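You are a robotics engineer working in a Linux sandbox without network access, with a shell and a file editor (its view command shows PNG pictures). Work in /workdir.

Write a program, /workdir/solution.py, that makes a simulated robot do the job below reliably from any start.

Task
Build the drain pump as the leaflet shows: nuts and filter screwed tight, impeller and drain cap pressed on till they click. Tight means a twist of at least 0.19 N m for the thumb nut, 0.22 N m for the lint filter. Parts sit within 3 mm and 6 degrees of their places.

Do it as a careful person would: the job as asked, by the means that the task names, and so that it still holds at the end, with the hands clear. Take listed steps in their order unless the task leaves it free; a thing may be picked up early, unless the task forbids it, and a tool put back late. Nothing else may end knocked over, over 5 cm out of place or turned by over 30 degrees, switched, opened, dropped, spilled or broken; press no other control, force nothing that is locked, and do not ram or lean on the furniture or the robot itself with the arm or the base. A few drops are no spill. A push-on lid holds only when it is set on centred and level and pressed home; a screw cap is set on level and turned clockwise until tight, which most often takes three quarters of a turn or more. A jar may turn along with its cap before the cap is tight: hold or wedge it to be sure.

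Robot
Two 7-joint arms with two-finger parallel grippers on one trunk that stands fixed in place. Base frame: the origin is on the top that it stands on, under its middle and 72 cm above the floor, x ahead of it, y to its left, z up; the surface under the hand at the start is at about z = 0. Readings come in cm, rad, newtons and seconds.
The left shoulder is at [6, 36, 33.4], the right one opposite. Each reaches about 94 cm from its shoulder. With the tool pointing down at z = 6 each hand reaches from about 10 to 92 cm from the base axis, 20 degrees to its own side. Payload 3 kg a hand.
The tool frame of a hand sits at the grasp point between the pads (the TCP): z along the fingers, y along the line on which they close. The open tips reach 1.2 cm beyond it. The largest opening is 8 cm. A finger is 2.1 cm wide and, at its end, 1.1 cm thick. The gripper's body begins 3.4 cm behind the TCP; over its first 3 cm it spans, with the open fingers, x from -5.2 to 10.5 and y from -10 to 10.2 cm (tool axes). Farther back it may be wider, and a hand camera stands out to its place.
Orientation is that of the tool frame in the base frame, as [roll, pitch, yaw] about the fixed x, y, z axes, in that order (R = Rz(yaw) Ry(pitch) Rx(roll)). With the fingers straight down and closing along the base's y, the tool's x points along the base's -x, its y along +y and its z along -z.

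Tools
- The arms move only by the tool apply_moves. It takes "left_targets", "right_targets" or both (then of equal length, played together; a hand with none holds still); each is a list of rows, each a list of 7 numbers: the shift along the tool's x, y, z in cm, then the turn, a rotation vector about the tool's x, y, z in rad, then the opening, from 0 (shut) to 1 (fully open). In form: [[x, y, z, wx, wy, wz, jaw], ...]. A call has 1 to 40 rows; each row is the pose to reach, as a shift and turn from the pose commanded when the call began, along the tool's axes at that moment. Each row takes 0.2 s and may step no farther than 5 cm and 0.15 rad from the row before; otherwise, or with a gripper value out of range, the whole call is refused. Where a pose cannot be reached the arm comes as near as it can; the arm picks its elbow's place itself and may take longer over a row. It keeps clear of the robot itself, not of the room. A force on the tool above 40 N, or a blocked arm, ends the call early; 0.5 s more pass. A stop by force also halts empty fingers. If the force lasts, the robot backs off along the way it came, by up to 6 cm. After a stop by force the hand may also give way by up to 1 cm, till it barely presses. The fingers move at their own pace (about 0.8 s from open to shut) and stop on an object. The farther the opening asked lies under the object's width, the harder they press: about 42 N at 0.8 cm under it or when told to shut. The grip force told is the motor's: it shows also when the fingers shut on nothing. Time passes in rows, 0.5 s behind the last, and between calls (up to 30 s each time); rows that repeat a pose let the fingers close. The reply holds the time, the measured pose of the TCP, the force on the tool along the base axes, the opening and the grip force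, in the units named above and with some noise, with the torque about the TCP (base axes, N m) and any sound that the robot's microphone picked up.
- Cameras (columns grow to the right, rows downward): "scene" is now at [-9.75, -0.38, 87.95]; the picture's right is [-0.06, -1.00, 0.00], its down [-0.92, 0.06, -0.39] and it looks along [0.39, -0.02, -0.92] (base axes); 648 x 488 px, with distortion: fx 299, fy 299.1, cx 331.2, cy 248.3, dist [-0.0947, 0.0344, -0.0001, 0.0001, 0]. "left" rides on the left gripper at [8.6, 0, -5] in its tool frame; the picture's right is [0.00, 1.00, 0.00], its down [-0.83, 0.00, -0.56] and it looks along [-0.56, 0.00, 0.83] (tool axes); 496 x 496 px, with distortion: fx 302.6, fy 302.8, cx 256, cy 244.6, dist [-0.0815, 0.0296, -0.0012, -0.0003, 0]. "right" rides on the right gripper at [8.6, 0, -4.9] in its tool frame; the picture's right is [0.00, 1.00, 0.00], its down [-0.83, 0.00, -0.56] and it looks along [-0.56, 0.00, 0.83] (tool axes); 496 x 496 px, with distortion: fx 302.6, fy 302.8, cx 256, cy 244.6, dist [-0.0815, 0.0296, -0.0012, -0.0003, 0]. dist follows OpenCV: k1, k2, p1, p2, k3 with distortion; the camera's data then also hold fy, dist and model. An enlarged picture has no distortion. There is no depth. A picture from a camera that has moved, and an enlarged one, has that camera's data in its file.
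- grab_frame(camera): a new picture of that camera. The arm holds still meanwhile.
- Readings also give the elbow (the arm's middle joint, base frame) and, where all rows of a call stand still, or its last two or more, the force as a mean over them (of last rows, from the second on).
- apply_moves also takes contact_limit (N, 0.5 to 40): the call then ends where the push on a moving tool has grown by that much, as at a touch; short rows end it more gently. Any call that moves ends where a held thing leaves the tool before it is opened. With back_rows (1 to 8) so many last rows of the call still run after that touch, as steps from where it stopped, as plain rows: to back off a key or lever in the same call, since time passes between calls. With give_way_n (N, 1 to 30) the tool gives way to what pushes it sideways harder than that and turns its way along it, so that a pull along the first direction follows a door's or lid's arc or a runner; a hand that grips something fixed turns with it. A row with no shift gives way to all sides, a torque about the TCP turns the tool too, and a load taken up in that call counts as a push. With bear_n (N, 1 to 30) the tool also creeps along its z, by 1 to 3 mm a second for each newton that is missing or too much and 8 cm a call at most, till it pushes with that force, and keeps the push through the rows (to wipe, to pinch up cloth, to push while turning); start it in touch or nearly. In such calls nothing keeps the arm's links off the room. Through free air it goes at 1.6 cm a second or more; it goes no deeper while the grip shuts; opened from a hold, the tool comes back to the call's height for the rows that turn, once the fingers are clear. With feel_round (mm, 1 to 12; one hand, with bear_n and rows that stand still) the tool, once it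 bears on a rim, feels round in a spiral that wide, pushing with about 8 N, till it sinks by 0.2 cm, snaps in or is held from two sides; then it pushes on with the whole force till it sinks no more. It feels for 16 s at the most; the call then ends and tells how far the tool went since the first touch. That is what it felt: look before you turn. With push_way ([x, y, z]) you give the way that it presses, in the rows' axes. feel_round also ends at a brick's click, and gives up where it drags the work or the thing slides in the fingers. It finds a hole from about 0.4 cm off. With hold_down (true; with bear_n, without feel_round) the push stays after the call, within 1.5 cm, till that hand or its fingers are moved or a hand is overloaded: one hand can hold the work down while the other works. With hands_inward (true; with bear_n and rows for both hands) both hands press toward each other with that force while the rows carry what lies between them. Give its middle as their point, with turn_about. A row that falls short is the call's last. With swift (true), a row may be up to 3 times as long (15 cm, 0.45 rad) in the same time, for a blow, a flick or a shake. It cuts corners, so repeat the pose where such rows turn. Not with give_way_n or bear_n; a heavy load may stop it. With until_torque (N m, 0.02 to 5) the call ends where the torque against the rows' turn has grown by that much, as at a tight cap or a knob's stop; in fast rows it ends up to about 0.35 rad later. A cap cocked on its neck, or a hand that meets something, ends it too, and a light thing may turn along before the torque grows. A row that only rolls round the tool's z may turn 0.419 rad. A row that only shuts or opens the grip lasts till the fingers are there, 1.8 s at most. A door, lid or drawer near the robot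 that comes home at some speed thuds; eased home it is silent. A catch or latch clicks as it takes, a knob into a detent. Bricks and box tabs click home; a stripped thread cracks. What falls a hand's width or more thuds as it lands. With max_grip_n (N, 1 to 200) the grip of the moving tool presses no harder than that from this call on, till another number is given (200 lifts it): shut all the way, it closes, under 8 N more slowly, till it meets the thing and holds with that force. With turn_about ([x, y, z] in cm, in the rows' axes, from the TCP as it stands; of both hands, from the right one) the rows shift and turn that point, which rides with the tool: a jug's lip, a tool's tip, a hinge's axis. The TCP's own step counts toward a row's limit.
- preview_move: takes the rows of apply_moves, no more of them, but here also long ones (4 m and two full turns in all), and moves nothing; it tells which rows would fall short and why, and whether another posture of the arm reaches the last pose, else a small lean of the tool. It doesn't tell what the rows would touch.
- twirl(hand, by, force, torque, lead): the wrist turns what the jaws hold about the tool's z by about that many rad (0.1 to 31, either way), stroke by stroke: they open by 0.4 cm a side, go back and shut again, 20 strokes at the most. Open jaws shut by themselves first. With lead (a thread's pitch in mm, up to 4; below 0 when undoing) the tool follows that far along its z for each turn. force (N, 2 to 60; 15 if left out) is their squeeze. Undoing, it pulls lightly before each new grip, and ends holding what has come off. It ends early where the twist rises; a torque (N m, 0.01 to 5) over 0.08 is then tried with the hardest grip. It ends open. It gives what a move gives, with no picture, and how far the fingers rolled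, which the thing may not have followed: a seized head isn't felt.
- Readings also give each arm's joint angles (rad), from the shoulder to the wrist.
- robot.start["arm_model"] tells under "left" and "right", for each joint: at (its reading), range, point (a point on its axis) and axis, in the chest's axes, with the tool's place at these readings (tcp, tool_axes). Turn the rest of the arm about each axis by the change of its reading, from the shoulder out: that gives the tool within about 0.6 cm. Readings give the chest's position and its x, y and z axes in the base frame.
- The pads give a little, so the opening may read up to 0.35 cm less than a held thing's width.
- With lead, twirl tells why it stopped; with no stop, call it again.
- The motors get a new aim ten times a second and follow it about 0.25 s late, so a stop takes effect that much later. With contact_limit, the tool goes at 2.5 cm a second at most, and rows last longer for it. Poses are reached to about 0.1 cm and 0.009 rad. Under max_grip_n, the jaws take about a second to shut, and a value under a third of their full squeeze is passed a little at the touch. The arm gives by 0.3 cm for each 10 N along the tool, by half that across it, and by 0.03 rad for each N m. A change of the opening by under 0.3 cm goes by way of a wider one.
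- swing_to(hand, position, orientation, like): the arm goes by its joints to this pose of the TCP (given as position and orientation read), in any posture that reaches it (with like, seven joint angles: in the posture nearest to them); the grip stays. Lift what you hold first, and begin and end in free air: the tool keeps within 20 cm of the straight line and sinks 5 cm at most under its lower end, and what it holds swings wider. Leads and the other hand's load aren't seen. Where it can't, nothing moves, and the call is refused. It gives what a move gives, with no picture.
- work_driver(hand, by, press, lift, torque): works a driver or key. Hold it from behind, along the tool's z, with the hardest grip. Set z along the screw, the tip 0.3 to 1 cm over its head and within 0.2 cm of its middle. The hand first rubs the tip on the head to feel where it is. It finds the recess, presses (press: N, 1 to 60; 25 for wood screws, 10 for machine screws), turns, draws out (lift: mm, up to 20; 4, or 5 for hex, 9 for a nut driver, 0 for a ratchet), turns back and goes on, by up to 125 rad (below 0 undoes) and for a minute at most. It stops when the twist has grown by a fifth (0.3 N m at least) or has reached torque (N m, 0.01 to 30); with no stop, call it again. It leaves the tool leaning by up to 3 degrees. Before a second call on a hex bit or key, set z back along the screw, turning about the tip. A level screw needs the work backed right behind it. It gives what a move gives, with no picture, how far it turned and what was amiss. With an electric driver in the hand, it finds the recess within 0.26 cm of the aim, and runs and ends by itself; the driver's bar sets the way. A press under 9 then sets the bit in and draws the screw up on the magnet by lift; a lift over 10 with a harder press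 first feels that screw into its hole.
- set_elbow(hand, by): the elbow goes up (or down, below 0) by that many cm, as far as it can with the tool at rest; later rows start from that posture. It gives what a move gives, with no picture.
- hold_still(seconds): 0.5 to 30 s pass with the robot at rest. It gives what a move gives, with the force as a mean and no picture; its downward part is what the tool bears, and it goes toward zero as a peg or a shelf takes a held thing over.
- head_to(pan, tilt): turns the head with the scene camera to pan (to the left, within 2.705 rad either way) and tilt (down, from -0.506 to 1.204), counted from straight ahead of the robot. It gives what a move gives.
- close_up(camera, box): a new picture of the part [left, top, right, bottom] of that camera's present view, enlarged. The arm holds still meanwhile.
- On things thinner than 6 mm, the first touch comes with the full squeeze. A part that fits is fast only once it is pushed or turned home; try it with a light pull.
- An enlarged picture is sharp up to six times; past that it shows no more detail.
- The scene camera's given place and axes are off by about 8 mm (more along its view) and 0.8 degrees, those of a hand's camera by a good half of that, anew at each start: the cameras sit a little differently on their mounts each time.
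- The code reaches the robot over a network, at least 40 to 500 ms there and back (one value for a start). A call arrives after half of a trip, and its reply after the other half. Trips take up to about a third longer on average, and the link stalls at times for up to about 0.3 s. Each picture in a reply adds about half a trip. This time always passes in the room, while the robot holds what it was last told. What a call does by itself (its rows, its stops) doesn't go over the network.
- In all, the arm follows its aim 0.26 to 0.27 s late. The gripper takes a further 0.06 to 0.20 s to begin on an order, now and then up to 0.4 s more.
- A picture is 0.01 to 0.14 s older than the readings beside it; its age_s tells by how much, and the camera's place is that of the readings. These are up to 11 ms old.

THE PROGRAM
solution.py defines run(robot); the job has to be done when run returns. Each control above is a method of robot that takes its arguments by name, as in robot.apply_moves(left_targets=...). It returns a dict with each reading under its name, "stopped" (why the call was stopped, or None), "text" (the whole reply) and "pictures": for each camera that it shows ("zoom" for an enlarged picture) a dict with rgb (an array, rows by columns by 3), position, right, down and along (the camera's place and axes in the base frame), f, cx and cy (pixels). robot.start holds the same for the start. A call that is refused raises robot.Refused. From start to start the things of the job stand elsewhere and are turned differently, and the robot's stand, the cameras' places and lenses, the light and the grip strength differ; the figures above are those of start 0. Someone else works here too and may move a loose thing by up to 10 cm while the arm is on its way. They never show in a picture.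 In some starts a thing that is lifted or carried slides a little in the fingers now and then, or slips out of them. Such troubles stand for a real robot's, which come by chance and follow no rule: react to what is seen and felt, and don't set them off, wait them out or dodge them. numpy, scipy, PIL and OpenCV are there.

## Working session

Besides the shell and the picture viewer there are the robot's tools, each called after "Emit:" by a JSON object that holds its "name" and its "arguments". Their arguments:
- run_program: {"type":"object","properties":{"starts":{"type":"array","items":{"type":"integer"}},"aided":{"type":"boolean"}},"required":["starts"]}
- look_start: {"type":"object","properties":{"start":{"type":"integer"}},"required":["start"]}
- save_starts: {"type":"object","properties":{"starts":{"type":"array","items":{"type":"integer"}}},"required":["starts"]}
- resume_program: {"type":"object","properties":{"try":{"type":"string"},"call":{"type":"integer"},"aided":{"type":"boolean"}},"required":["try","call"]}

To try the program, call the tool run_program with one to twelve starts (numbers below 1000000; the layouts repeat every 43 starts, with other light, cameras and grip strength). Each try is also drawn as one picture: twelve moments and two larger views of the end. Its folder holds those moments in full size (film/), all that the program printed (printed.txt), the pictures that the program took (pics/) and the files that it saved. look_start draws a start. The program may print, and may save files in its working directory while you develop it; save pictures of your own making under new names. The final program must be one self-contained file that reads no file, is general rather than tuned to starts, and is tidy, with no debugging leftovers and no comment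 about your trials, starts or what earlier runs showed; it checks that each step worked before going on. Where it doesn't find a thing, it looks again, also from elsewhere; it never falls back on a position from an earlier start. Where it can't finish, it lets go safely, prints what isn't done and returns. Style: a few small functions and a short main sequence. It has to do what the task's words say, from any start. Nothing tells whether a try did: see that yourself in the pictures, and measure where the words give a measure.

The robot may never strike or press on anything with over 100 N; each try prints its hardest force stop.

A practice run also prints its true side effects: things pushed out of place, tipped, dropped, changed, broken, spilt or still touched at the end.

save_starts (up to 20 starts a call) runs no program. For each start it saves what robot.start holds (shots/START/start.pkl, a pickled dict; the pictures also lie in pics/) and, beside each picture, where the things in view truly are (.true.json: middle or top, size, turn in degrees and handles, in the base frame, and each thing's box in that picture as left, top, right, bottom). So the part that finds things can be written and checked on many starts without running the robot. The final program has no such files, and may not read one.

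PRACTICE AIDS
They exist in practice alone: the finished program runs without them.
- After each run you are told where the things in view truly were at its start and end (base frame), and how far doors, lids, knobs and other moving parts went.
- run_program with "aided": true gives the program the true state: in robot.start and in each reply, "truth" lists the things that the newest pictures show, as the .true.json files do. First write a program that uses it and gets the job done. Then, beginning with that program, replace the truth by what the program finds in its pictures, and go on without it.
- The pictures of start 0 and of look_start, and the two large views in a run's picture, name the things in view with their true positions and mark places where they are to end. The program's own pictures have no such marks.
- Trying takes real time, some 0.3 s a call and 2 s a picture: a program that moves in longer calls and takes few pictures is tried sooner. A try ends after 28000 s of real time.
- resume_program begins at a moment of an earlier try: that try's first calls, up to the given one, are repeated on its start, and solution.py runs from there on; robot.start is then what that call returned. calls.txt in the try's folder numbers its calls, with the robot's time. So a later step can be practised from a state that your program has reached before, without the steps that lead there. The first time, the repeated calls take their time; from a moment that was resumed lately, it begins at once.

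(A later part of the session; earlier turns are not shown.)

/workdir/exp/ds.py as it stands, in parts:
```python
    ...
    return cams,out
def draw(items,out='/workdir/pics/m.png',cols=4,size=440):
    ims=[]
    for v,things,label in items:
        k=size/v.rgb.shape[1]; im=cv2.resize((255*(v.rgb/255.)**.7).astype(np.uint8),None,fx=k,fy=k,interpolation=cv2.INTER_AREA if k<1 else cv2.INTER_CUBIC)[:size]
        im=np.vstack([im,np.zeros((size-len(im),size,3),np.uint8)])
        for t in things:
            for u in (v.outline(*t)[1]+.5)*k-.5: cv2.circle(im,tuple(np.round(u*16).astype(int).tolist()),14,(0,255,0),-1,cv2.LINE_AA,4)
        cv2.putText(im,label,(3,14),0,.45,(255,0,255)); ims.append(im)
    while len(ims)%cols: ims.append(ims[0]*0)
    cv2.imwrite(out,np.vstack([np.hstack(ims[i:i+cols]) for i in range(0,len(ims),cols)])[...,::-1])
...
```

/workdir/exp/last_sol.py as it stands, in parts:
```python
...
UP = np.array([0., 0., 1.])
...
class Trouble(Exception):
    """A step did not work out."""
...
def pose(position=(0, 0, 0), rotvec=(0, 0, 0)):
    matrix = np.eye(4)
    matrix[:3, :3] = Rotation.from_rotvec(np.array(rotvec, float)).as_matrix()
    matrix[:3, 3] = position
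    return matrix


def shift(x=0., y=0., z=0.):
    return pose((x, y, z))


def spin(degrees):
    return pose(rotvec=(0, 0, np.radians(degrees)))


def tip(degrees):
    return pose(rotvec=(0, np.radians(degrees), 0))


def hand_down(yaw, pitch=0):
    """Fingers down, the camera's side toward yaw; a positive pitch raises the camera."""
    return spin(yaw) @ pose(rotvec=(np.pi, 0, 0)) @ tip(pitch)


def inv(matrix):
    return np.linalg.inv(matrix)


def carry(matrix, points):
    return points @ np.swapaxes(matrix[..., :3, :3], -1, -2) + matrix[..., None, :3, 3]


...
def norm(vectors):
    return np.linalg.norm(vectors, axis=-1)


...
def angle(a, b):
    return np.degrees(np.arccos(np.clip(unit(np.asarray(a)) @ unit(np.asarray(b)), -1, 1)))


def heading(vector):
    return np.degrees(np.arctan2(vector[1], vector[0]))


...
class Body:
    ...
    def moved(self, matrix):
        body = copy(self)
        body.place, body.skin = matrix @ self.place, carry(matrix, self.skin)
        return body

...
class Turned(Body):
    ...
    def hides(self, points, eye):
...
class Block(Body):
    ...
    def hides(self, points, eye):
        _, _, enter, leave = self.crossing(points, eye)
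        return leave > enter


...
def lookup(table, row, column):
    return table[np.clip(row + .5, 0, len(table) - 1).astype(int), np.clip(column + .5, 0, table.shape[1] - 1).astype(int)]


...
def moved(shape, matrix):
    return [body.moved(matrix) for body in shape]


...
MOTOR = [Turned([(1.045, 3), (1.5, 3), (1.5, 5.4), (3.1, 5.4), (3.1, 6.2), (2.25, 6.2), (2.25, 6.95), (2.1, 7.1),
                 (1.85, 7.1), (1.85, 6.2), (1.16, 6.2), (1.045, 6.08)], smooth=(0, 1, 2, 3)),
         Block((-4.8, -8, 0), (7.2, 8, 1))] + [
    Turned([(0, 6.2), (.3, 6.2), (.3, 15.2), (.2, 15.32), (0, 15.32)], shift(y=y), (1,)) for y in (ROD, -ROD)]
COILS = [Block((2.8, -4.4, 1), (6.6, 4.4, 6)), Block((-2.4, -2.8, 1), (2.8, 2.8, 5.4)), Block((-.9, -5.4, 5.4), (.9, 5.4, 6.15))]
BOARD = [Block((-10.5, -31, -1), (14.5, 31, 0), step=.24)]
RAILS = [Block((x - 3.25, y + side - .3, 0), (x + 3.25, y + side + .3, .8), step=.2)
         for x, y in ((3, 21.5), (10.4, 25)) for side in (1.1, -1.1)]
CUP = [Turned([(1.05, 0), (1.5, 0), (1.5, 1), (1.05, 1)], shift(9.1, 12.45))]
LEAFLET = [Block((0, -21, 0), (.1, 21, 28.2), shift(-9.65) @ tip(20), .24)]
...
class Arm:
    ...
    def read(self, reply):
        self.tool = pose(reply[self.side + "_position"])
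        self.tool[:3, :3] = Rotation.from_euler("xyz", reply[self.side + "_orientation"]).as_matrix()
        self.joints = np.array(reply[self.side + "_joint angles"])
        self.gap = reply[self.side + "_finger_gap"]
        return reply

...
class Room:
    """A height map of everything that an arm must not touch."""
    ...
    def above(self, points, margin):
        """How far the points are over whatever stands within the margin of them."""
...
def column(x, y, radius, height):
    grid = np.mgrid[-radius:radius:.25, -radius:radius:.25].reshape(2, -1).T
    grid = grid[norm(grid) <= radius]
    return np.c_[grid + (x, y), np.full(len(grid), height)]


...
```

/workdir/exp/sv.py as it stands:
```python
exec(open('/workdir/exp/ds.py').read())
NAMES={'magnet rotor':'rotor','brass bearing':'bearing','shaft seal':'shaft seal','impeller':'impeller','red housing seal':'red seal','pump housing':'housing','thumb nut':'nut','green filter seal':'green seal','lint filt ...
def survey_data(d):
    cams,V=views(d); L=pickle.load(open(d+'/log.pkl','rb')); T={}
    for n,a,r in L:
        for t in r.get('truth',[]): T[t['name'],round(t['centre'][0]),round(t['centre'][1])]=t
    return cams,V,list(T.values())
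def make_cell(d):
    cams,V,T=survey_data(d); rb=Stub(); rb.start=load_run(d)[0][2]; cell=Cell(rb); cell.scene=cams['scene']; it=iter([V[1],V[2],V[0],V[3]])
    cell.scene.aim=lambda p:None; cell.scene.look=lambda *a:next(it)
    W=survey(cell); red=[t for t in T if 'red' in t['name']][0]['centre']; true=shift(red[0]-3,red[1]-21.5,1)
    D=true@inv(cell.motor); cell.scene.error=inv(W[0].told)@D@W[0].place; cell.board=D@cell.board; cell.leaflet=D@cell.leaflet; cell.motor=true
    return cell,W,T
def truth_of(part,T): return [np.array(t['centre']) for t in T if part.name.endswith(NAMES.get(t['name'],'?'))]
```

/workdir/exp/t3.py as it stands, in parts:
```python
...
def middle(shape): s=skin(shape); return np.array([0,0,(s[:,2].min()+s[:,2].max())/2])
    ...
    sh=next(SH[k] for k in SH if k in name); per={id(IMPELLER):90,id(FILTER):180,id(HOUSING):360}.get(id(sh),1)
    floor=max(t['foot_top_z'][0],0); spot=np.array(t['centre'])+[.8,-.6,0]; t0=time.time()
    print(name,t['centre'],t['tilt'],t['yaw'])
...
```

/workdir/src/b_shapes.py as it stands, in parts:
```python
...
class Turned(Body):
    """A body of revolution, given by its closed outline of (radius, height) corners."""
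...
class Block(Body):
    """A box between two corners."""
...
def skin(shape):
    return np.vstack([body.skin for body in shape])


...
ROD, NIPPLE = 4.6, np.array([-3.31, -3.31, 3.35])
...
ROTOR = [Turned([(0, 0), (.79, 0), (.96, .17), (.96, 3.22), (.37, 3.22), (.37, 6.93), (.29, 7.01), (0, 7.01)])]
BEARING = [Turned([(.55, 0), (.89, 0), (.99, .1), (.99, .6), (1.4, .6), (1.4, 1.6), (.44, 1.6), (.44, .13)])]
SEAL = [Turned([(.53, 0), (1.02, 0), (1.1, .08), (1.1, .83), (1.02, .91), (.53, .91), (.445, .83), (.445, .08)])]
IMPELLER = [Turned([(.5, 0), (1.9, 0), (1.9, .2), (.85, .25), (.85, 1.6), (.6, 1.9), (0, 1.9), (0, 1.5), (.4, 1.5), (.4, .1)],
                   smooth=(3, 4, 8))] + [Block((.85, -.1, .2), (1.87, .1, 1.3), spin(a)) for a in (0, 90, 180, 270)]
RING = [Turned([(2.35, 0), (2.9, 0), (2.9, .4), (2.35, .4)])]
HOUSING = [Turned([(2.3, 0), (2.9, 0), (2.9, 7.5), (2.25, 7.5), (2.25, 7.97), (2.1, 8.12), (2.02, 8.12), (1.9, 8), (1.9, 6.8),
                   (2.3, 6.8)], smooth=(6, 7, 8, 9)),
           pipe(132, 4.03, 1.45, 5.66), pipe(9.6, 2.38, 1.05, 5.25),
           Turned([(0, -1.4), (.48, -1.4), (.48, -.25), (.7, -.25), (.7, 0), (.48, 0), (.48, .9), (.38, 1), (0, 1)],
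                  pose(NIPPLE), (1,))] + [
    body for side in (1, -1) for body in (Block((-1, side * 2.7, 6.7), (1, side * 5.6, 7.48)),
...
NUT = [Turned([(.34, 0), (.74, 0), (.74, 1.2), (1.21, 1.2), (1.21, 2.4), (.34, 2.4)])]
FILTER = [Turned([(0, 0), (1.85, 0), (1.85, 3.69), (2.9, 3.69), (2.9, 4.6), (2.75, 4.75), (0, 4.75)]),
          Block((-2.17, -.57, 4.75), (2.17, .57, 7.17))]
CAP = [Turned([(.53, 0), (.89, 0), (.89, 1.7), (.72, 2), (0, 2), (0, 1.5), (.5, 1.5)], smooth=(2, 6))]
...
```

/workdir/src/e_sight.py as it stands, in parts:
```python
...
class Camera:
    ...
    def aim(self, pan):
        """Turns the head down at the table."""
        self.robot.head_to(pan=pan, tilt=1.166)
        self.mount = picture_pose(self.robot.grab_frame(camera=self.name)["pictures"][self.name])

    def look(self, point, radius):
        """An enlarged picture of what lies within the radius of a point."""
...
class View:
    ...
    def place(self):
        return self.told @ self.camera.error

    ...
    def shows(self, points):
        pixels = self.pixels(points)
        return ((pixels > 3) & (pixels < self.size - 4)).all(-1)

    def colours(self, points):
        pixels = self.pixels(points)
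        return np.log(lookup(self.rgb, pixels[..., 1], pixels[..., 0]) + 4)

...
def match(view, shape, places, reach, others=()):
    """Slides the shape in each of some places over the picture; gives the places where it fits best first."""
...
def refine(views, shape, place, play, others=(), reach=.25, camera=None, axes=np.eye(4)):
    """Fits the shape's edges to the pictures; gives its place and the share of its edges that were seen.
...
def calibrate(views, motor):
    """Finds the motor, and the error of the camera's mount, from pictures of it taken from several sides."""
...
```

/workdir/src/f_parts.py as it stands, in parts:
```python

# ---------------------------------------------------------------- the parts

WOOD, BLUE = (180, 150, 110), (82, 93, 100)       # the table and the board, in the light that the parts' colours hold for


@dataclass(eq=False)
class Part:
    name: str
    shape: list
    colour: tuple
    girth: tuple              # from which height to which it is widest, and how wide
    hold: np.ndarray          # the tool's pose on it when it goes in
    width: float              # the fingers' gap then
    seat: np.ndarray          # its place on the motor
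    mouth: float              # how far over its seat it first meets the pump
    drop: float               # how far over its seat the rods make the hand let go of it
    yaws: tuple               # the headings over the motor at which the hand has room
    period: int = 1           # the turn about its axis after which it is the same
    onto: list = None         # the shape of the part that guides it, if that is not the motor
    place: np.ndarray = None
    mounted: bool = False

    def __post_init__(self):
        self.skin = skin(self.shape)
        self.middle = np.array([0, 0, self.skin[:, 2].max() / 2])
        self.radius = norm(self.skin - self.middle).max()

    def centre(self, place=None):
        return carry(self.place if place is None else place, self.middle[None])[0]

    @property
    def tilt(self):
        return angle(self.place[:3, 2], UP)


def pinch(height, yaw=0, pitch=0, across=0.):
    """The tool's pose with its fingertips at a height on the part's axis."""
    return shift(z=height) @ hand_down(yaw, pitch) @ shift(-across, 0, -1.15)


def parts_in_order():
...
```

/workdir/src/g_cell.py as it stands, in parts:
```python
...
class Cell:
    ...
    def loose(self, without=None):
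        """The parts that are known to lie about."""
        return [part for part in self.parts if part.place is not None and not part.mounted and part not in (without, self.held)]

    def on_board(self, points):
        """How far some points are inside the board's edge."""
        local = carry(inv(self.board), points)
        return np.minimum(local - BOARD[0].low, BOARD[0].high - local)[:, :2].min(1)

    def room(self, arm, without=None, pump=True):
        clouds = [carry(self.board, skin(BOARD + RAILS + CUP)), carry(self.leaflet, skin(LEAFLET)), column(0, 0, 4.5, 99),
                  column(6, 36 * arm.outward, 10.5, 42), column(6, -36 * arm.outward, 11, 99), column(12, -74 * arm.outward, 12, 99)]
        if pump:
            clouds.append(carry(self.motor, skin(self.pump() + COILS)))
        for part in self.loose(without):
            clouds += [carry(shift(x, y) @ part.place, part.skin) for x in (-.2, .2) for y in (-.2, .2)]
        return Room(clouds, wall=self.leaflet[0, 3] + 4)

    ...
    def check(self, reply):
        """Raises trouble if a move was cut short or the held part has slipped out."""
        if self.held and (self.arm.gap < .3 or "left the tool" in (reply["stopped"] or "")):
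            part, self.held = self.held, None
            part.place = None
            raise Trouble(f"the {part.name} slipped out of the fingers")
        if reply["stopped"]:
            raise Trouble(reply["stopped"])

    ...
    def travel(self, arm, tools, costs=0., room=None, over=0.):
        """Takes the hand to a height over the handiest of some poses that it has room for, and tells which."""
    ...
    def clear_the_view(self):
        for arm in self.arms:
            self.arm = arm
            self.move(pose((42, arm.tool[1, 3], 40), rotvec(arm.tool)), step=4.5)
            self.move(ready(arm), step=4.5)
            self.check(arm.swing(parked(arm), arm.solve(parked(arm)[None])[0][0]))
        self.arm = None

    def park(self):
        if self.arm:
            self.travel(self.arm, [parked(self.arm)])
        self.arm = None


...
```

```bash
cd /workdir && python3 - <<'E'
import re
p='src/b_shapes.py'; s=open(p).read()
s=s.replace('''RING = [Turned([(2.35, 0), (2.9, 0), (2.9, .4), (2.35, .4)])]
''','''RED_RING, GREEN_RING = ([Turned([(bore, .01), (2.9, .01), (2.9, .39), (bore, .39)])] for bore in (2.32, 2.41))
''')
s=s.replace('Block((-2.17, -.57, 4.75), (2.17, .57, 7.17))','Block((-2.18, -.62, 4.75), (2.18, .62, 7.19))')
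open(p,'w').write(s)

open('src/f_parts.py','w').write('''

# ---------------------------------------------------------------- the parts

WOOD, BLUE, PAPER = (180, 150, 110), (82, 93, 100), (180, 170, 150)      # in the light that the parts' colours hold for


@dataclass(eq=False)
class Part:
    name: str
    shape: list
    colour: tuple
    girth: tuple              # from which height to which it is widest, and how wide
    lies: tuple               # the tilts at which it can lie on its side
    hold: np.ndarray          # the tool's pose on it when it goes in
    width: float              # the fingers' gap then
    seat: np.ndarray          # its place on the motor
    mouth: float              # how far over its seat it first meets the pump
    drop: float               # how far over its seat the hand has brought it in
    yaws: tuple               # the headings over the motor at which the hand has room
    period: int = 1           # the turn about its axis after which it is the same
    onto: list = None         # the shape of the part that guides it, if that is not the motor
    place: np.ndarray = None  # where it was last known to be
    lost: bool = True
    mounted: bool = False

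    def __post_init__(self):
        self.skin = skin(self.shape)
        self.middle = np.array([0, 0, self.skin[:, 2].max() / 2])
        self.radius = norm(self.skin - self.middle).max()
        self.two_sided = self.shape in (SEAL, RED_RING, GREEN_RING)

    def centre(self, place=None):
        return carry(self.place if place is None else place, self.middle[None])[0]

    @property
    def tilt(self):
        return angle(self.place[:3, 2], UP)


def pinch(height, yaw=0, pitch=0, across=0.):
    """The tool's pose with its fingertips at a height on the part's axis."""
    return shift(z=height) @ hand_down(yaw, pitch) @ shift(-across, 0, -1.15)


def parts_in_order():
    between, around = (78, 102, 258, 282), tuple(range(0, 360, 15))
    return [
        Part("rotor", ROTOR, (50, 46, 43), (.2, 3.2, 1.92), (92,),
             pinch(6.1), .74, shift(z=2.2), 4.2, 1.55, between),
        Part("bearing", BEARING, (134, 100, 39), (.6, 1.6, 2.8), (55, 90),
             pinch(1.05, 0, -11, .45), 2.8, shift(z=5.6), 3.6, 2.4, between, onto=ROTOR),
        Part("shaft seal", SEAL, (58, 91, 145), (0, .9, 2.2), (90,),
             pinch(.42, 0, -11, .45), 2.2, shift(z=7.2), 2., 1.3, between, onto=ROTOR),
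        Part("impeller", IMPELLER, (164, 133, 52), (0, 1.3, 3.8), (90, 150),
             pinch(.9, 45), 2.2, shift(z=8.1), 1.1, .7, between, 90, onto=ROTOR),
        Part("red seal", RED_RING, (159, 64, 52), (0, .4, 5.8), (),
             pinch(0, 0, -11, .45), 5.8, shift(z=6.2), 3.8, 2.8, between),
        Part("housing", HOUSING, (90, 90, 84), (4, 7.5, 5.8), (90,),
             pinch(6.2, 90), 5.8, shift(z=6.6), 2., 0, (90, 270), 360),
        *(Part(side + " nut", NUT, (62, 59, 56), (1.2, 2.4, 2.45), (70, 90),
               pinch(1.35), 2.45, shift(0, y, 14.1), 1.22, .7, around) for side, y in (("left", ROD), ("right", -ROD))),
        Part("green seal", GREEN_RING, (64, 115, 70), (0, .4, 5.8), (),
             pinch(-.1), 5.8, shift(z=14.1), .62, .1, between, onto=HOUSING),
        Part("filter", FILTER, (189, 180, 160), (3.7, 4.7, 5.8), (74,),
             pinch(5.5), 1.25, shift(z=10.83), 3.9, 1, around, 180, onto=HOUSING),
        Part("drain cap", CAP, (159, 75, 28), (0, 1.7, 1.8), (90,),
             pinch(.9, 0, 35, -.3), 1.8, shift(z=6.6) @ pose(NIPPLE), 1, .6, (20, 25, 30), onto=HOUSING)]
''')

p='src/g_cell.py'; s=open(p).read()
s=s.replace("if part.place is not None and not part.mounted and part not in (without, self.held)]","if not part.lost and not part.mounted and part not in (without, self.held)]")
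s=s.replace("""            part.place = None
""","""            part.place, part.lost = self.arm.tool @ self.in_hand, True
""")
open(p,'w').write(s)
E
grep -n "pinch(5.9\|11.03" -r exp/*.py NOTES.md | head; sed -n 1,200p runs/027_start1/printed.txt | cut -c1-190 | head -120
```

```text
exp/last_sol.py:586:        Part("filter", FILTER, (215, 210, 200), (3.7, 4.7, 5.8), pinch(5.9), 1.14, shift(z=11.03), 3.7, 0, around, 180, onto=HOUSING),
# 200 red seal t 0
   far 0.64 [33.45 33.43  2.  ] 0.00011459347208369784
   near 0.60 [33.46 33.44  2.  ] 0.00011459665254114654 True
   gap 5.56 5.8
# 215 red seal held t 402.4
   held 0.62 [-0.1  -0.   -0.12] [-1.11  0.16  0.  ]
   motor 0.51 [ 0.03  0.03 -0.  ] -0.45
   motor 0.52 [-0.02 -0.01  0.  ] -0.45
   down 2.62 z 11.03 F [-0.1, -0.4, 0.1] M [-0.01, -0.01, 0.01] gap 5.56  {}
   at [-0.06  0.11  8.82] tilt 0.0
# 227 red seal on t 418.9
   sits 0.80 [-0.02  0.08  6.47] tilt 2.3
# 233 housing t 425.8
   far 0.65 [37.96 -4.03  5.06] 0.00011459665254114654
   near 0.65 [37.97 -4.03  5.06] 0.00011459665254114654 True
   gap 5.73 5.8
# 242 housing held t 499.9
   held 0.58 [ 0.01  0.03 -0.02] [0.38 0.04 0.05]
   motor 0.44 [-0.04 -0.01 -0.  ] -0.42
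   motor 0.46 [ 0.01  0.   -0.  ] -0.47
   down 0.37 z 15.30 F [0.3, 0.5, -0.3] M [0.0, 0.0, -0.01] gap 5.73 the force on the tool changed by as much as was asked {}
   at [0.06 0.05 6.97] tilt 0.1
# 257 housing on t 520.5
   press 5 0.32 z 15.25 F [-1.11, -2.63, 4.01] M [0.08, 0.03, -0.03] gap 5.73  {}
   press 10 0.30 z 15.23 F [-2.09, -4.18, 7.82] M [0.05, 0.05, 0.01] gap 5.73  {}
   sits 0.75 [0.02 0.15 6.87] tilt 1.6
# 265 left nut t 531.6
   far 0.72 [29.97  0.07  2.2 ] 0.00011459665254114654
   near 0.73 [29.95  0.09  2.2 ] 0.00011459347208369784 True
   gap 2.33 2.45
# 276 left nut held t 552.0
   held 0.88 [ 0.04  0.05 -0.02] [0.59 0.42 0.  ]
   motor 0.32 [-0.06  0.03 -0.  ] -1.56
   motor 0.30 [0.   0.02 0.  ] -1.62
   down 1.04 z 18.70 F [-0.1, 0.0, 1.1] M [-0.01, 0.03, 0.01] gap 2.33 the force on the tool changed by as much as was asked {}
   at [ 0.02  4.6  15.14] tilt 0.3
   felt 0.53 z 18.19 F [-1.34, 0.02, 4.4] M [0.01, -0.04, 0.02] gap 2.32 it sank and bears again, or is held from two sides {'the right tool went since the first touch': [-0.11, -0.02, -0.5]
   at [-0.09  4.59 14.63] tilt 0.2
# 291 left nut on t 575.9
   twirl 0.36 z 18.02 F [-0.26, -0.23, 0.06] M [0.0, -0.01, -0.02] gap 3.78  {'fingers rolled': 12.008, 'strokes': 6}
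{}
   twirl 0.13 z 17.79 F [-0.07, 0.1, 0.06] M [-0.01, 0.0, 0.01] gap 3.78  {'fingers rolled': 12.008, 'strokes': 5}
{}
   twirl -0.03 z 17.63 F [-0.01, -0.11, -0.01] M [0.01, 0.02, 0.0] gap 3.78  {'fingers rolled': 12.008, 'strokes': 5}
{}
   twirl -0.11 z 17.55 F [0.19, -0.03, -0.18] M [0.04, -0.02, 0.0] gap 3.74 the twist at the wrist rose to the torque asked for {'fingers rolled': 3.438, 'strokes': 3}
{}
   sits 0.87 [-0.09  4.59 14.03] tilt 0.3
# 305 right nut t 759.3
   far 0.76 [19.08 -1.63  1.2 ] 0.00011459665254114654
   near 0.79 [19.09 -1.62  1.2 ] 0.00011459665254114654 True
   gap 2.37 2.45
# 316 right nut held t 778.4
   held 0.84 [ 0.02  0.01 -0.02] [-0.06  0.41 -0.  ]
   motor 0.45 [ 0.05 -0.01  0.  ] 0.01
   motor 0.43 [ 0.   -0.01  0.  ] -0.04
   down 0.59 z 18.14 F [0.1, -0.4, 1.3] M [0.01, 0.0, -0.02] gap 2.37 the force on the tool changed by as much as was asked {}
   at [ 0.02 -4.6  14.69] tilt 0.1
# 329 right nut on t 794.8
   twirl 0.34 z 17.89 F [0.11, 0.18, 0.3] M [-0.01, 0.0, 0.02] gap 3.81  {'fingers rolled': 12.008, 'strokes': 5}
{}
   twirl 0.14 z 17.69 F [-0.22, -0.03, 0.18] M [0.03, 0.02, 0.0] gap 3.76  {'fingers rolled': 12.008, 'strokes': 5}
{}
   twirl 0.01 z 17.56 F [-0.09, -0.11, -0.35] M [0.01, 0.01, 0.0] gap 3.75  {'fingers rolled': 8.796, 'strokes': 6}
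{}
   twirl -0.05 z 17.50 F [0.16, -0.04, -0.23] M [-0.02, -0.02, 0.01] gap 3.71 the twist at the wrist rose to the torque asked for {'fingers rolled': 3.805, 'strokes': 4}
{}
   sits 0.86 [-0.06 -4.66 14.14] tilt 0.2
# 343 green seal t 1003.2
   far 0.52 [41.04 36.97  1.99] 6.536577056992156
   near 0.49 [41.03 36.97  2.  ] 0.00011459665254114654 False
   near 0.50 [41.03 36.97  2.  ] 0.00011459665254114654 True
   gap 5.71 5.8
# 363 green seal held t 1036.9
   held 0.36 [ 0.02  0.05 -0.04] [ 0.52  2.08 -0.  ]
   motor 0.55 [ 0.09 -0.09  0.  ] -0.63
   guide 0.64 [0.  0.  6.6]
   motor 0.48 [ 0.   -0.    0.01] -0.62
   guide 0.59 [-0.    0.    6.61]
   down 0.29 z 16.44 F [-0.7, -0.2, 2.3] M [0.03, 0.04, 0.01] gap 5.71 the force on the tool changed by as much as was asked {}
   at [ 0.08 -0.02 14.4 ] tilt 0.1
   felt -0.14 z 16.01 F [-0.63, -0.14, 4.84] M [0.0, -0.03, 0.02] gap 5.71 it sank and bears again, or is held from two sides {'the left tool went since the first touch': [-0.13, -0.01, -0.3
   at [-0.08 -0.03 13.97] tilt 1.3
# 378 green seal on t 1065.5
   sits 0.83 [-0.06  0.05 14.08] tilt 1.4
# 384 filter t 1072.9
   far 0.78 [ 38.91 -17.15   4.59] 0.00011459665254114654
   near 0.69 [ 38.91 -17.14   4.59] 0.00011459347208369784 True
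   gap 1.22 1.14
# 395 filter held t 1103.9
.py", line 649, in travel
    self.follow(way, shift(z=over) @ tools[index])
    ~~~~~~~~~~~^^^^^^^^^^^^^^^^^^^^^^^^^^^^^^^^^^^
  File "solution.py", line 658, in follow
    self.move(up)
    ~~~~~~~~~^^^^
  File "solution.py", line 632, in move
    self.check(self.arm.go(tool, **options))
    ~~~~~~~~~~^^^^^^^^^^^^^^^^^^^^^^^^^^^^^^
  File "solution.py", line 627, in check
    raise Trouble(f"the {part.name} slipped out of the fingers")
<run_path>.Trouble: the filter slipped out of the fingers

calls 396 clock 1106.6 real 1477 cpu 89
```

```bash
cd /workdir && sed -i 's/pinch(5.5), 1.25, shift(z=10.83), 3.9, 1,/pinch(5.9), 1.25, shift(z=10.83), 3.9, 1,/; s/1.22, .7, around/1.22, .55, around/; s/.62, .1, between/.62, .02, between/' src/f_parts.py && cat > src/h_find.py <<'E'


# ---------------------------------------------------------------- finding things

def find_motor(views, guesses, reach, shape=MOTOR, camera=None):
    """The motor's place near one of some guesses, and how well it fits."""
    motor = match(views[0], shape, guesses, reach)[0]
    motor = match(views[0], shape, [motor @ spin(yaw) for yaw in range(-9, 10, 3)], 1.5, moved(COILS, motor))[0]
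    return refine(views, shape, motor, [1, 1, 0, 0, 0, .05], moved(COILS, motor), .8, camera)


def likeness(cell, view, colour, shade=1.8):
    """How like a colour each pixel is, once the light on the table is allowed for."""
    table = view.ground(np.mgrid[0:1:30j, 0:1:30j].reshape(2, -1).T * view.size, 0)
    table = table[table[:, 0] <= max(48, np.percentile(table[:, 0], 20))]
    light = np.median(view.colours(table) - np.log(np.where(cell.on_board(table)[:, None] > 0, BLUE, WOOD) + 4), 0)
    red, green, blue = (np.log(view.rgb + 4) - light - np.log(np.add(colour, 4))).transpose(2, 0, 1)
    return np.exp(-((red + green + blue) / shade) ** 2 - ((red - green) / .12) ** 2 - ((blue - green) / .2) ** 2)


def find_leaflet(cell, view):
    """The leaflet's place: where a strip of paper as wide as it stands on the table."""
    spots, paper = np.mgrid[48:70, -40:41, 0:1].reshape(3, -1).T, likeness(cell, view, PAPER, 3)
    strips = spots[:, None] + np.outer(np.linspace(-20.5, 20.5, 30), (0, 1, 0))
    foot, front = (lookup(paper, *view.pixels(strips + step).T[::-1]).mean(0) for step in ((-9.3, 0, .8), (-11.2, 0, 0)))
    return refine([view], LEAFLET, pose(spots[(foot - front).argmax()]), [2, 2, 0, 0, 0, .1], reach=2)[0]


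def survey(cell):
    """Finds the motor, the board and the leaflet with the scene camera, and gives its pictures of the table."""
    for pan in 0, .3, -.3:
        cell.scene.aim(pan)
        views = [cell.scene.look((33, y, 0), 22) for y in (0, 33, -33)]
        guesses = [shift(x, y, 1) for x in (22, 30, 38) for y in range(-24, 25, 8)]
        cell.motor, score = find_motor(views, guesses, 5, camera=cell.scene)
        print('   survey %.2f' % score)  # dev
        if score > .5:
            board = match(views[0], BOARD + RAILS + CUP, [cell.motor], 10)[0]
            cell.board = refine(views, BOARD + RAILS + CUP, board, [1, 1, 0, 0, 0, .05], reach=1)[0]
            cell.leaflet = find_leaflet(cell, cell.scene.look((58, 0, 0), 32))
            return views
    raise Trouble("the motor is not to be seen")


def look_from(cell, arm, point, distance, radius, yaw=None, pitches=(0, 20, -15, 40)):
    """A hand camera's picture of a point, with the camera's side toward yaw if it can be."""
    turns = np.array([(around, pitch) for pitch in pitches for around in range(0, 360, 15)])
    tools = [pose(point) @ hand_down(*turn) @ shift(z=-distance) for turn in turns]
    costs = abs(turns[:, 1] - pitches[0]) / 20 + (0 if yaw is None else abs((turns[:, 0] - yaw + 180) % 360 - 180) / 15)
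    cell.travel(arm, tools, costs)
    return cell.cameras[arm].look(point, radius)


def calibrate_hand(cell, arm):
    for distance in 20, 24:
        views = [look_from(cell, arm, cell.motor[:3, 3] + 7 * UP, distance, 11, yaw, (pitch, 10))
                 for yaw, pitch in ((90, 0), (180, 25), (270, 0))]
        motor, score = calibrate(views, cell.motor)
        print('   calib', arm.side, '%.2f' % score, motor[:3, 3], '%.2f' % heading(motor[:3, 0]))  # dev
        if score > .45:
            cell.motor = motor
            return
        cell.cameras[arm].error = np.eye(4)
        refind_motor(cell, arm)
    raise Trouble(f"the {arm.side} camera does not make out the motor")


def refind_motor(cell, arm):
    """Looks for the motor afresh, for it stands loose and may have been pushed or turned."""
    for yaw in 90, 270, 180:
        view = look_from(cell, arm, cell.motor[:3, 3] + 7 * UP, 26, 19, yaw)
        for reach, turns in (1, [0]), (11, range(-40, 41, 8)):
            motor, score = find_motor([view], [cell.motor @ spin(turn) for turn in turns], reach, cell.pump())
            print('   refind %.2f' % score, motor[:3, 3], '%.2f' % heading(motor[:3, 0]))  # dev
            if score > .5:
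                cell.motor = motor
                return
    raise Trouble("the motor is not to be seen")


def surroundings(cell, part, spot, reach):
    """The bodies within reach of a spot that may hide some of a part."""
    near = [other for other in cell.loose(part) if norm(other.centre() - spot) < reach + other.radius]
    pump = moved(cell.pump(part) + COILS, cell.motor) if norm(spot - cell.motor[:3, 3]) < reach + 15 else []
    return moved(BOARD, cell.board) + pump + [body for other in near for body in moved(other.shape, other.place)]


def sightings(cell, part, views):
    """The spots in some views that stand out by a part's colour, each with its view, the plainest first."""
    found, kept = [], []
    for view in views:
        like = likeness(cell, view, part.colour)
        size = .25 * part.girth[2] * view.f / norm(view.place[:3, 3] - view.ground(view.middle, 0))
        blobs = cv2.GaussianBlur(like, (0, 0), size) - cv2.GaussianBlur(like, (0, 0), 2.5 * size)
        pixels = np.argwhere((blobs == ndimage.maximum_filter(blobs, int(5 * size))) & (blobs > .03))[:, ::-1]
        spots = view.ground(pixels, 1 + np.mean(part.girth[:2]))
        free = (spots[:, 0] > 2) & (spots[:, 0] < cell.leaflet[0, 3] + 4) & (norm(abs(spots[:, :2]) - (6, 36)) > 9)
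        free &= np.minimum(pixels, view.size - pixels).min(1) > size
        for body in surroundings(cell, part, UP, 99) + moved(LEAFLET, cell.leaflet) + view.screens:
            free[free] = ~body.hides(spots[free], view.place[:3, 3])
        for other in cell.loose(part):
            free &= norm(view.ground(pixels, other.centre()[2]) - other.centre()) > other.girth[2] / 2 + .3
        room = np.minimum(pixels, view.size - pixels).min(1).clip(0, 6 * size) / (6 * size)
        found += zip((blobs[tuple(pixels.T[::-1])] * room)[free], spots[free], [view] * len(spots))
    for _, spot, view in sorted(found, key=lambda entry: -entry[0]):
        if all(norm(spot - other) > 1.5 for other, _ in kept):
            kept.append((spot, view))
    return kept


def resting(part, spot, floor, tilt):
    """The places in which a part may lie over a spot."""
    places = []
    for azimuth in range(0, 360, 20) if tilt % 180 else [0]:
        for turn in range(0, part.period, 45 if tilt % 180 else 15):
            place = spin(azimuth) @ tip(tilt) @ spin(turn)
            place = shift(*(spot - part.centre(place))[:2]) @ place
            places.append(shift(z=floor - carry(place, part.skin)[:, 2].min()) @ place)
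    return places


def polish(cell, part, views, place):
    """Fits a part to some views from nearly the right place; one that stands level is put on its floor."""
    others, turn = surroundings(cell, part, part.centre(place), 6), .2 * (part.period > 1)
    place, score = refine(views, part.shape, place, [.5, .5, .3, .15, .15, turn], others, .3)
    if angle(place[:3, 2], UP) > 90 and part.two_sided:
        place = place @ pose(2 * part.middle) @ tip(180)
    if angle(place[:3, 2], UP) < 7:
        level = shift(*place[:2, 3]) @ spin(heading(place[:3, 0]))
        floor = -np.percentile(cell.ground().above(carry(level, part.skin[part.skin[:, 2] < .02]), 0), 10)
        level, level_score = refine(views, part.shape, shift(z=floor) @ level, [.5, .5, .01, 0, 0, turn], others, .3)
        if level_score > score - .08:
            return level, max(score, level_score)
    return place, score


def locate(cell, part, views, spot, reach, tilts):
    """How a part lies within reach of a spot, with one of some tilts, and how well that fits the views."""
    others, fits = surroundings(cell, part, spot, reach + 4), []
    floors = np.unique(np.round(-cell.ground().above(column(*spot[:2], reach, 0), 0), 1))
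    for tilt in tilts:
        for floor in np.unique(floors[[0, -1] if tilt % 180 == 0 else [len(floors) // 2]]):
            for place in match(views[0], part.shape, resting(part, spot, floor, tilt), reach, others)[:2]:
                place, _ = refine(views[:1], part.shape, place, [.5, .5, .05, .15, .15, .2 * (part.period > 1)], others, .3)
                fits.append(polish(cell, part, views, place))
    return max(fits, key=lambda fit: fit[1])


def make_out(cell, part, views, spot, reach):
    """Like locate, but for any way of lying."""
    fit = locate(cell, part, views, spot, reach, (0,) if part.two_sided else (0, 180))
    if fit[1] < .66:
        fit = max(fit, locate(cell, part, views, spot, reach, (20, *part.lies)), key=lambda fit: fit[1])
    return fit


def note_parts(cell, views):
    """Notes where the parts lie: first those that stand upright, then the others.  Look-alikes come last."""
    for upright, enough in (True, .58), (False, .42):
        for part in sorted(cell.parts, key=lambda part: part.shape is ROTOR):
            tilts, fits = (0,) if upright else (20, 180, *part.lies), []
            for spot, view in sightings(cell, part, views)[:5 if upright else 3] if part.lost else ():
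                fits.append(locate(cell, part, [view], spot, 1 + part.girth[2] / 3, tilts))
                if fits[-1][1] > enough + .1:
                    break
            place, score = max(fits, key=lambda fit: fit[1], default=(None, 0))
            if score > enough:
                part.place, part.lost = place, False
                print('   noted', part.name, '%.2f' % score, part.centre(), round(part.tilt))  # dev


def lookouts(cell, spot):
    """Sets of pictures: from the head around a spot, then of the whole table, then from the hands, piece by piece."""
    cell.park()
    yield [cell.scene.look(spot, 14)]
    yield [cell.scene.look((x, y, 0), 15) for x in (22, 44) for y in range(-48, 49, 24)]
    pieces = np.array([spot * [1, 1, 0], *product((17, 33, 49), range(-54, 55, 18), [0])])
    hidden = (abs(pieces[:, 1]) > 50) & (pieces[:, 0] < 40)
    for piece in pieces[np.argsort(np.minimum(norm(pieces - spot), np.where(hidden, 15, 999)), kind="stable")]:
        try:
            yield [look_from(cell, cell.nearer_arm(piece), piece, 27, 15, heading(piece - cell.motor[:3, 3]))]
        except Trouble as trouble:
            print("Cannot look there:", trouble)


def prepare(cell):
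    """Gets to know the workplace and the errors of the cameras."""
    cell.clear_the_view()
    views, seen = survey(cell), cell.motor
    for arm in sorted(cell.arms, key=lambda arm: arm is cell.nearer_arm(seen[:3, 3])):
        calibrate_hand(cell, arm)
    error = cell.motor @ inv(seen)
    cell.scene.error = inv(views[0].told) @ error @ views[0].place
    cell.board, cell.leaflet = error @ cell.board, error @ cell.leaflet
    note_parts(cell, views)
E
python3 - <<'E'
p='/workdir/src/g_cell.py'; s=open(p).read()
s=s.replace('''    def room(self, arm''','''    def nearer_arm(self, point):
        return self.arms[int(point[1] < 0)]

    def ground(self):
        """The map of what a loose part can stand on."""
        return Room([carry(self.board, skin(BOARD + RAILS)), carry(self.motor, skin(MOTOR[1:2]))], wall=89)

    def room(self, arm''')
open(p,'w').write(s)
E
cat > exp/s8.py <<'E'
exec(open('/workdir/exp/sv.py').read())
for d in sorted(glob.glob('runs/028_start*'))[int(sys.argv[1]):int(sys.argv[2])]:
    t0=time.time(); import io,contextlib
    with contextlib.redirect_stdout(io.StringIO()) as f:
        cell,W,T=make_cell(d); t1=time.time(); note_parts(cell,W)
    lf=[t for t in T if 'leaflet' in t['name']][0]; sc={l.split(' 0.')[0][9:]:l.split(' 0.')[1][:2] for l in f.getvalue().split('\n') if 'noted' in l}
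    out=''
    for p in cell.parts:
        tr=truth_of(p,T); tl=[t['tilt'] for t in T if p.name.endswith(NAMES.get(t['name'],'?'))]
        if p.lost: out+=f' | {p.name} LOST {tr} {tl}'
        else:
            e=[norm(p.centre()-c) for c in tr]+[99]; k=int(np.argmin(e))
            if e[k]>.7 or abs(p.tilt-tl[k])>8 or tl[k]>3: out+=f' | {p.name} s{sc[p.name]} e{e[k]:.1f} tilt {p.tilt:.0f}/{(tl+[-1])[k]}'
    print(d[-8:],'leaf',cell.leaflet[:2,3]-lf['centre'][:2],'t %.0f %.0f'%(t1-t0,time.time()-t1),out,flush=True)
E
export OMP_NUM_THREADS=1; python3 exp/s8.py 0 6 > /tmp/a.txt 2>&1 & python3 exp/s8.py 6 12 > /tmp/b.txt 2>&1; wait; cat /tmp/a.txt /tmp/b.txt
```

```text
start100 leaf [ 1.05 -0.22] t 9 19  | bearing s83 e1.1 tilt 1/0 | shaft seal s51 e0.7 tilt 14/51 | green seal s74 e1.0 tilt 2/0 | filter s64 e1.1 tilt 1/0
start104 leaf [ 1.13 -0.05] t 5 9  | impeller s79 e0.5 tilt 17/17 | green seal s73 e1.0 tilt 2/0
_start43 leaf [1.64 2.85] t 5 9  | shaft seal s68 e0.6 tilt 15/36 | impeller s72 e0.4 tilt 14/23 | drain cap s76 e0.2 tilt 13/90
_start45 leaf [-5.04 -3.4 ] t 4 12  | bearing s89 e1.3 tilt 1/0 | green seal s75 e1.1 tilt 2/0
_start47 leaf [1.26 0.36] t 3 9  | bearing s68 e1.0 tilt 4/37 | impeller s72 e0.3 tilt 19/23 | left nut s66 e1.2 tilt 9/0 | right nut s64 e19.6 tilt 0/0 | green seal s71 e0.9 tilt 1/0
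_start52 leaf [ 1.04 -0.09] t 4 9  | rotor s85 e1.2 tilt 1/0 | bearing s84 e1.3 tilt 2/0 | right nut s57 e0.3 tilt 74/90 | green seal s74 e1.0 tilt 2/0
_start53 leaf [  1.54 -16.64] t 8 22  | bearing s82 e1.3 tilt 2/0 | right nut s62 e35.7 tilt 59/0 | green seal s76 e1.0 tilt 3/0 | filter s48 e34.9 tilt 80/0
_start56 leaf [ 0.86 -0.19] t 4 20  | bearing s77 e0.4 tilt 11/12 | right nut s67 e1.1 tilt 2/0 | green seal s75 e1.0 tilt 2/0 | filter LOST [array([15.1,  3.7,  2.8])] [75]
_start60 leaf [ 0.99 -0.18] t 4 14  | left nut s69 e0.3 tilt 8/0 | right nut s59 e0.9 tilt 0/90 | green seal s74 e1.0 tilt 2/0
_start89 leaf [ 1.07 -0.16] t 3 12  | green seal s75 e1.1 tilt 2/0 | filter s66 e0.1 tilt 75/75
_start94 leaf [ 0.97 -0.1 ] t 2 17  | bearing s89 e1.0 tilt 3/0 | green seal s73 e1.0 tilt 2/0 | filter LOST [array([ 49.1, -36.5,   2.8])] [75]
_start98 leaf [ 0.96 -0.04] t 2 11  | bearing s70 e1.0 tilt 91/90
```

```bash
cd /workdir && cat > exp/s9.py <<'E'
exec(open('/workdir/exp/sv.py').read())
ims=[]
for n in(43,45,53,104):
    d=f'runs/028_start{n}'; cell,W,T=make_cell(d); cams,V,_=survey_data(d); v=V[3]
    print(n,[(t['centre'],t['foot_top_z']) for t in T if 'bearing' in t['name']],cell.motor[:3,3])
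    ims.append((v.raw,np.repeat((255*likeness(cell,v,PAPER,3)).astype(np.uint8)[...,None],3,2)))
cv2.imwrite('pics/m.png',cv2.resize(np.hstack([np.vstack(x) for x in ims])[...,::-1],None,fx=.7,fy=.7))
E
python3 exp/s9.py
```

```text
   survey 0.75
43 [([42.6, 31.7, 0.8], [0.0, 1.6])] [25.5  2.   1. ]
   survey 0.67
45 [([43.2, 22.3, 1.8], [1.0, 2.6])] [30.5  7.   1. ]
   survey 0.67
53 [([44.2, -2.9, 1.8], [1.0, 2.6])] [ 30.5 -18.    1. ]
   survey 0.76
104 [([41.3, -7.0, 1.8], [1.0, 2.6])] [30.5  2.   1. ]
```

View /workdir/pics/m.png

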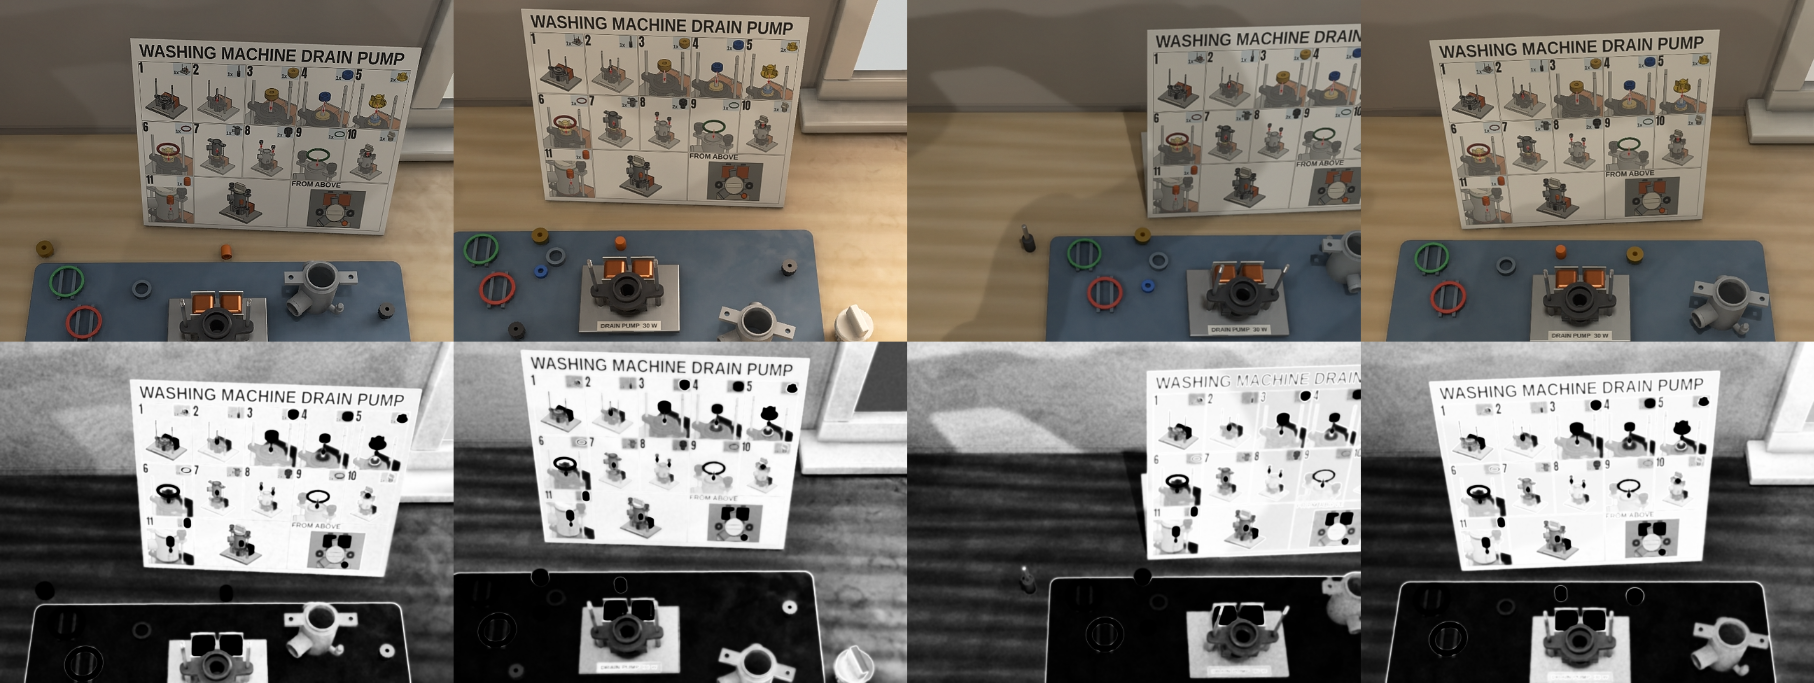

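```bash
cd /workdir && python3 - <<'E'
p='/workdir/src/h_find.py'; s=open(p).read()
s=s.replace('''    spots, paper = np.mgrid[48:70, -40:41, 0:1].reshape(3, -1).T, likeness(cell, view, PAPER, 3)
    strips = spots[:, None] + np.outer(np.linspace(-20.5, 20.5, 30), (0, 1, 0))
    foot, front = (lookup(paper, *view.pixels(strips + step).T[::-1]).mean(0) for step in ((-9.3, 0, .8), (-11.2, 0, 0)))
    return refine([view], LEAFLET, pose(spots[(foot - front).argmax()]), [2, 2, 0, 0, 0, .1], reach=2)[0]
''','''    spots, paper = np.mgrid[48:70, -35:36, 0:1].reshape(3, -1).T, likeness(cell, view, PAPER, 3)
    strips = spots[:, None] + np.outer(np.linspace(-20.5, 20.5, 30), (0, 1, 0))
    shares = np.array([(lookup(paper, *view.pixels(strips + (x, 0, z)).T[::-1]) * view.shows(strips + (x, 0, z)).T).mean(0)
                       for x, z in ((-9.3, .8), (-8.8, 2.2), (-8.2, 4), (-11.2, 0), (-12.2, 0))])
    return refine([view], LEAFLET, pose(spots[((1, 1, 1, -1, -1) @ shares).argmax()]), [2, 2, 0, 0, 0, .1], reach=2)[0]
''')
s=s.replace("cell.scene.look((58, 0, 0), 32)","cell.scene.look((58, 0, 0), 38)")
s=s.replace('''        level = shift(*place[:2, 3]) @ spin(heading(place[:3, 0]))
        floor = -np.percentile(cell.ground().above(carry(level, part.skin[part.skin[:, 2] < .02]), 0), 10)
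        level, level_score = refine(views, part.shape, shift(z=floor) @ level, [.5, .5, .01, 0, 0, turn], others, .3)
''','''        foot = carry(place, part.skin[part.skin[:, 2] < .02]) * (1, 1, 0)
        height = part.middle[2] - np.percentile(cell.ground().above(foot, 0), 10)
        level = pose(views[0].ground(views[0].pixels(part.centre(place)[None])[0], height) - part.middle)
        level, level_score = refine(views, part.shape, level @ spin(heading(place[:3, 0])), [.5, .5, .01, 0, 0, turn], others, .3)
''')
open(p,'w').write(s)
E
export OMP_NUM_THREADS=1; python3 exp/s8.py 0 6 > /tmp/a.txt 2>&1 & python3 exp/s8.py 6 12 > /tmp/b.txt 2>&1; wait; cat /tmp/a.txt /tmp/b.txt
```

```text
start100 leaf [ 1.05 -0.22] t 2 15  | shaft seal s51 e0.7 tilt 14/51
start104 leaf [ 1.13 -0.05] t 2 8  | impeller s79 e0.5 tilt 17/17
_start43 leaf [1.5  0.64] t 2 7  | shaft seal s68 e0.6 tilt 15/36 | impeller s72 e0.4 tilt 14/23 | drain cap s76 e0.2 tilt 13/90
_start45 leaf [ 0.96 -0.02] t 2 11  | bearing s89 e1.3 tilt 1/0 | right nut s62 e16.0 tilt 8/0
_start47 leaf [ 0.93 -0.11] t 3 8  | bearing s68 e0.6 tilt 0/37 | impeller s72 e0.3 tilt 19/23 | left nut s66 e1.2 tilt 9/0 | right nut s64 e19.6 tilt 0/0
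_start52 leaf [ 1.29 -0.03] t 3 9  | bearing s84 e1.3 tilt 2/0 | right nut s57 e0.3 tilt 74/90
_start53 leaf [1.  3.8] t 3 17  | bearing s82 e1.3 tilt 2/0 | right nut s58 e18.8 tilt 67/0 | filter s48 e34.9 tilt 80/0
_start56 leaf [ 0.86 -0.19] t 2 16  | bearing s77 e0.4 tilt 11/12 | filter LOST [array([15.1,  3.7,  2.8])] [75]
_start60 leaf [ 0.98 -0.17] t 2 14  | left nut s69 e0.3 tilt 8/0 | right nut s59 e0.9 tilt 0/90
_start89 leaf [ 1.15 -0.15] t 3 10  | filter s66 e0.1 tilt 75/75
_start94 leaf [ 0.97 -0.1 ] t 3 17  | filter LOST [array([ 49.1, -36.5,   2.8])] [75]
_start98 leaf [ 0.97 -0.04] t 3 11  | bearing s70 e1.0 tilt 91/90
```

```bash
cd /workdir && sed -i 's/        if level_score > score - .08:/        if level_score > score - .08 or angle(place[:3, 2], UP) < 4:/; s/return level, max(score, level_score)/return level, level_score/' src/h_find.py && cat > exp/s9.py <<'E'
exec(open('/workdir/exp/sv.py').read())
items=[]
def crop(v,c,r):
    w=copy(v); px=v.pixels(c[None])[0]; h=int(r*v.f/norm(v.place[:3,3]-c)); x,y=(px-h).astype(int).clip(0); w.rgb=v.rgb[y:y+2*h,x:x+2*h]; w.tone=v.tone[y:y+2*h,x:x+2*h]; w.middle=v.middle-(x,y); w.size=np.array(w.rgb.shape[1::-1]); return w
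for n,k in((45,7),(47,7),(56,9),(94,9)):
    d=f'runs/028_start{n}'; cell,W,T=make_cell(d); p=cell.parts[k]; tr=truth_of(p,T)
    for spot,v in sightings(cell,p,W)[:4]:
        P,s=locate(cell,p,[v],spot,1+p.girth[2]/3,(0,) if k==7 else (74,)); e=min(norm(p.centre(P)-c) for c in tr)
        items.append((crop(v,spot,p.radius+3),[(p.shape,P)],'%d s%.2f d%.1f e%.1f'%(n,s,min(norm((spot-c)[:2]) for c in tr),e)))
draw(items,cols=4,size=330)
E
python3 exp/s9.py
```

```text
   survey 0.67
   survey 0.75
   survey 0.76
   survey 0.73
```

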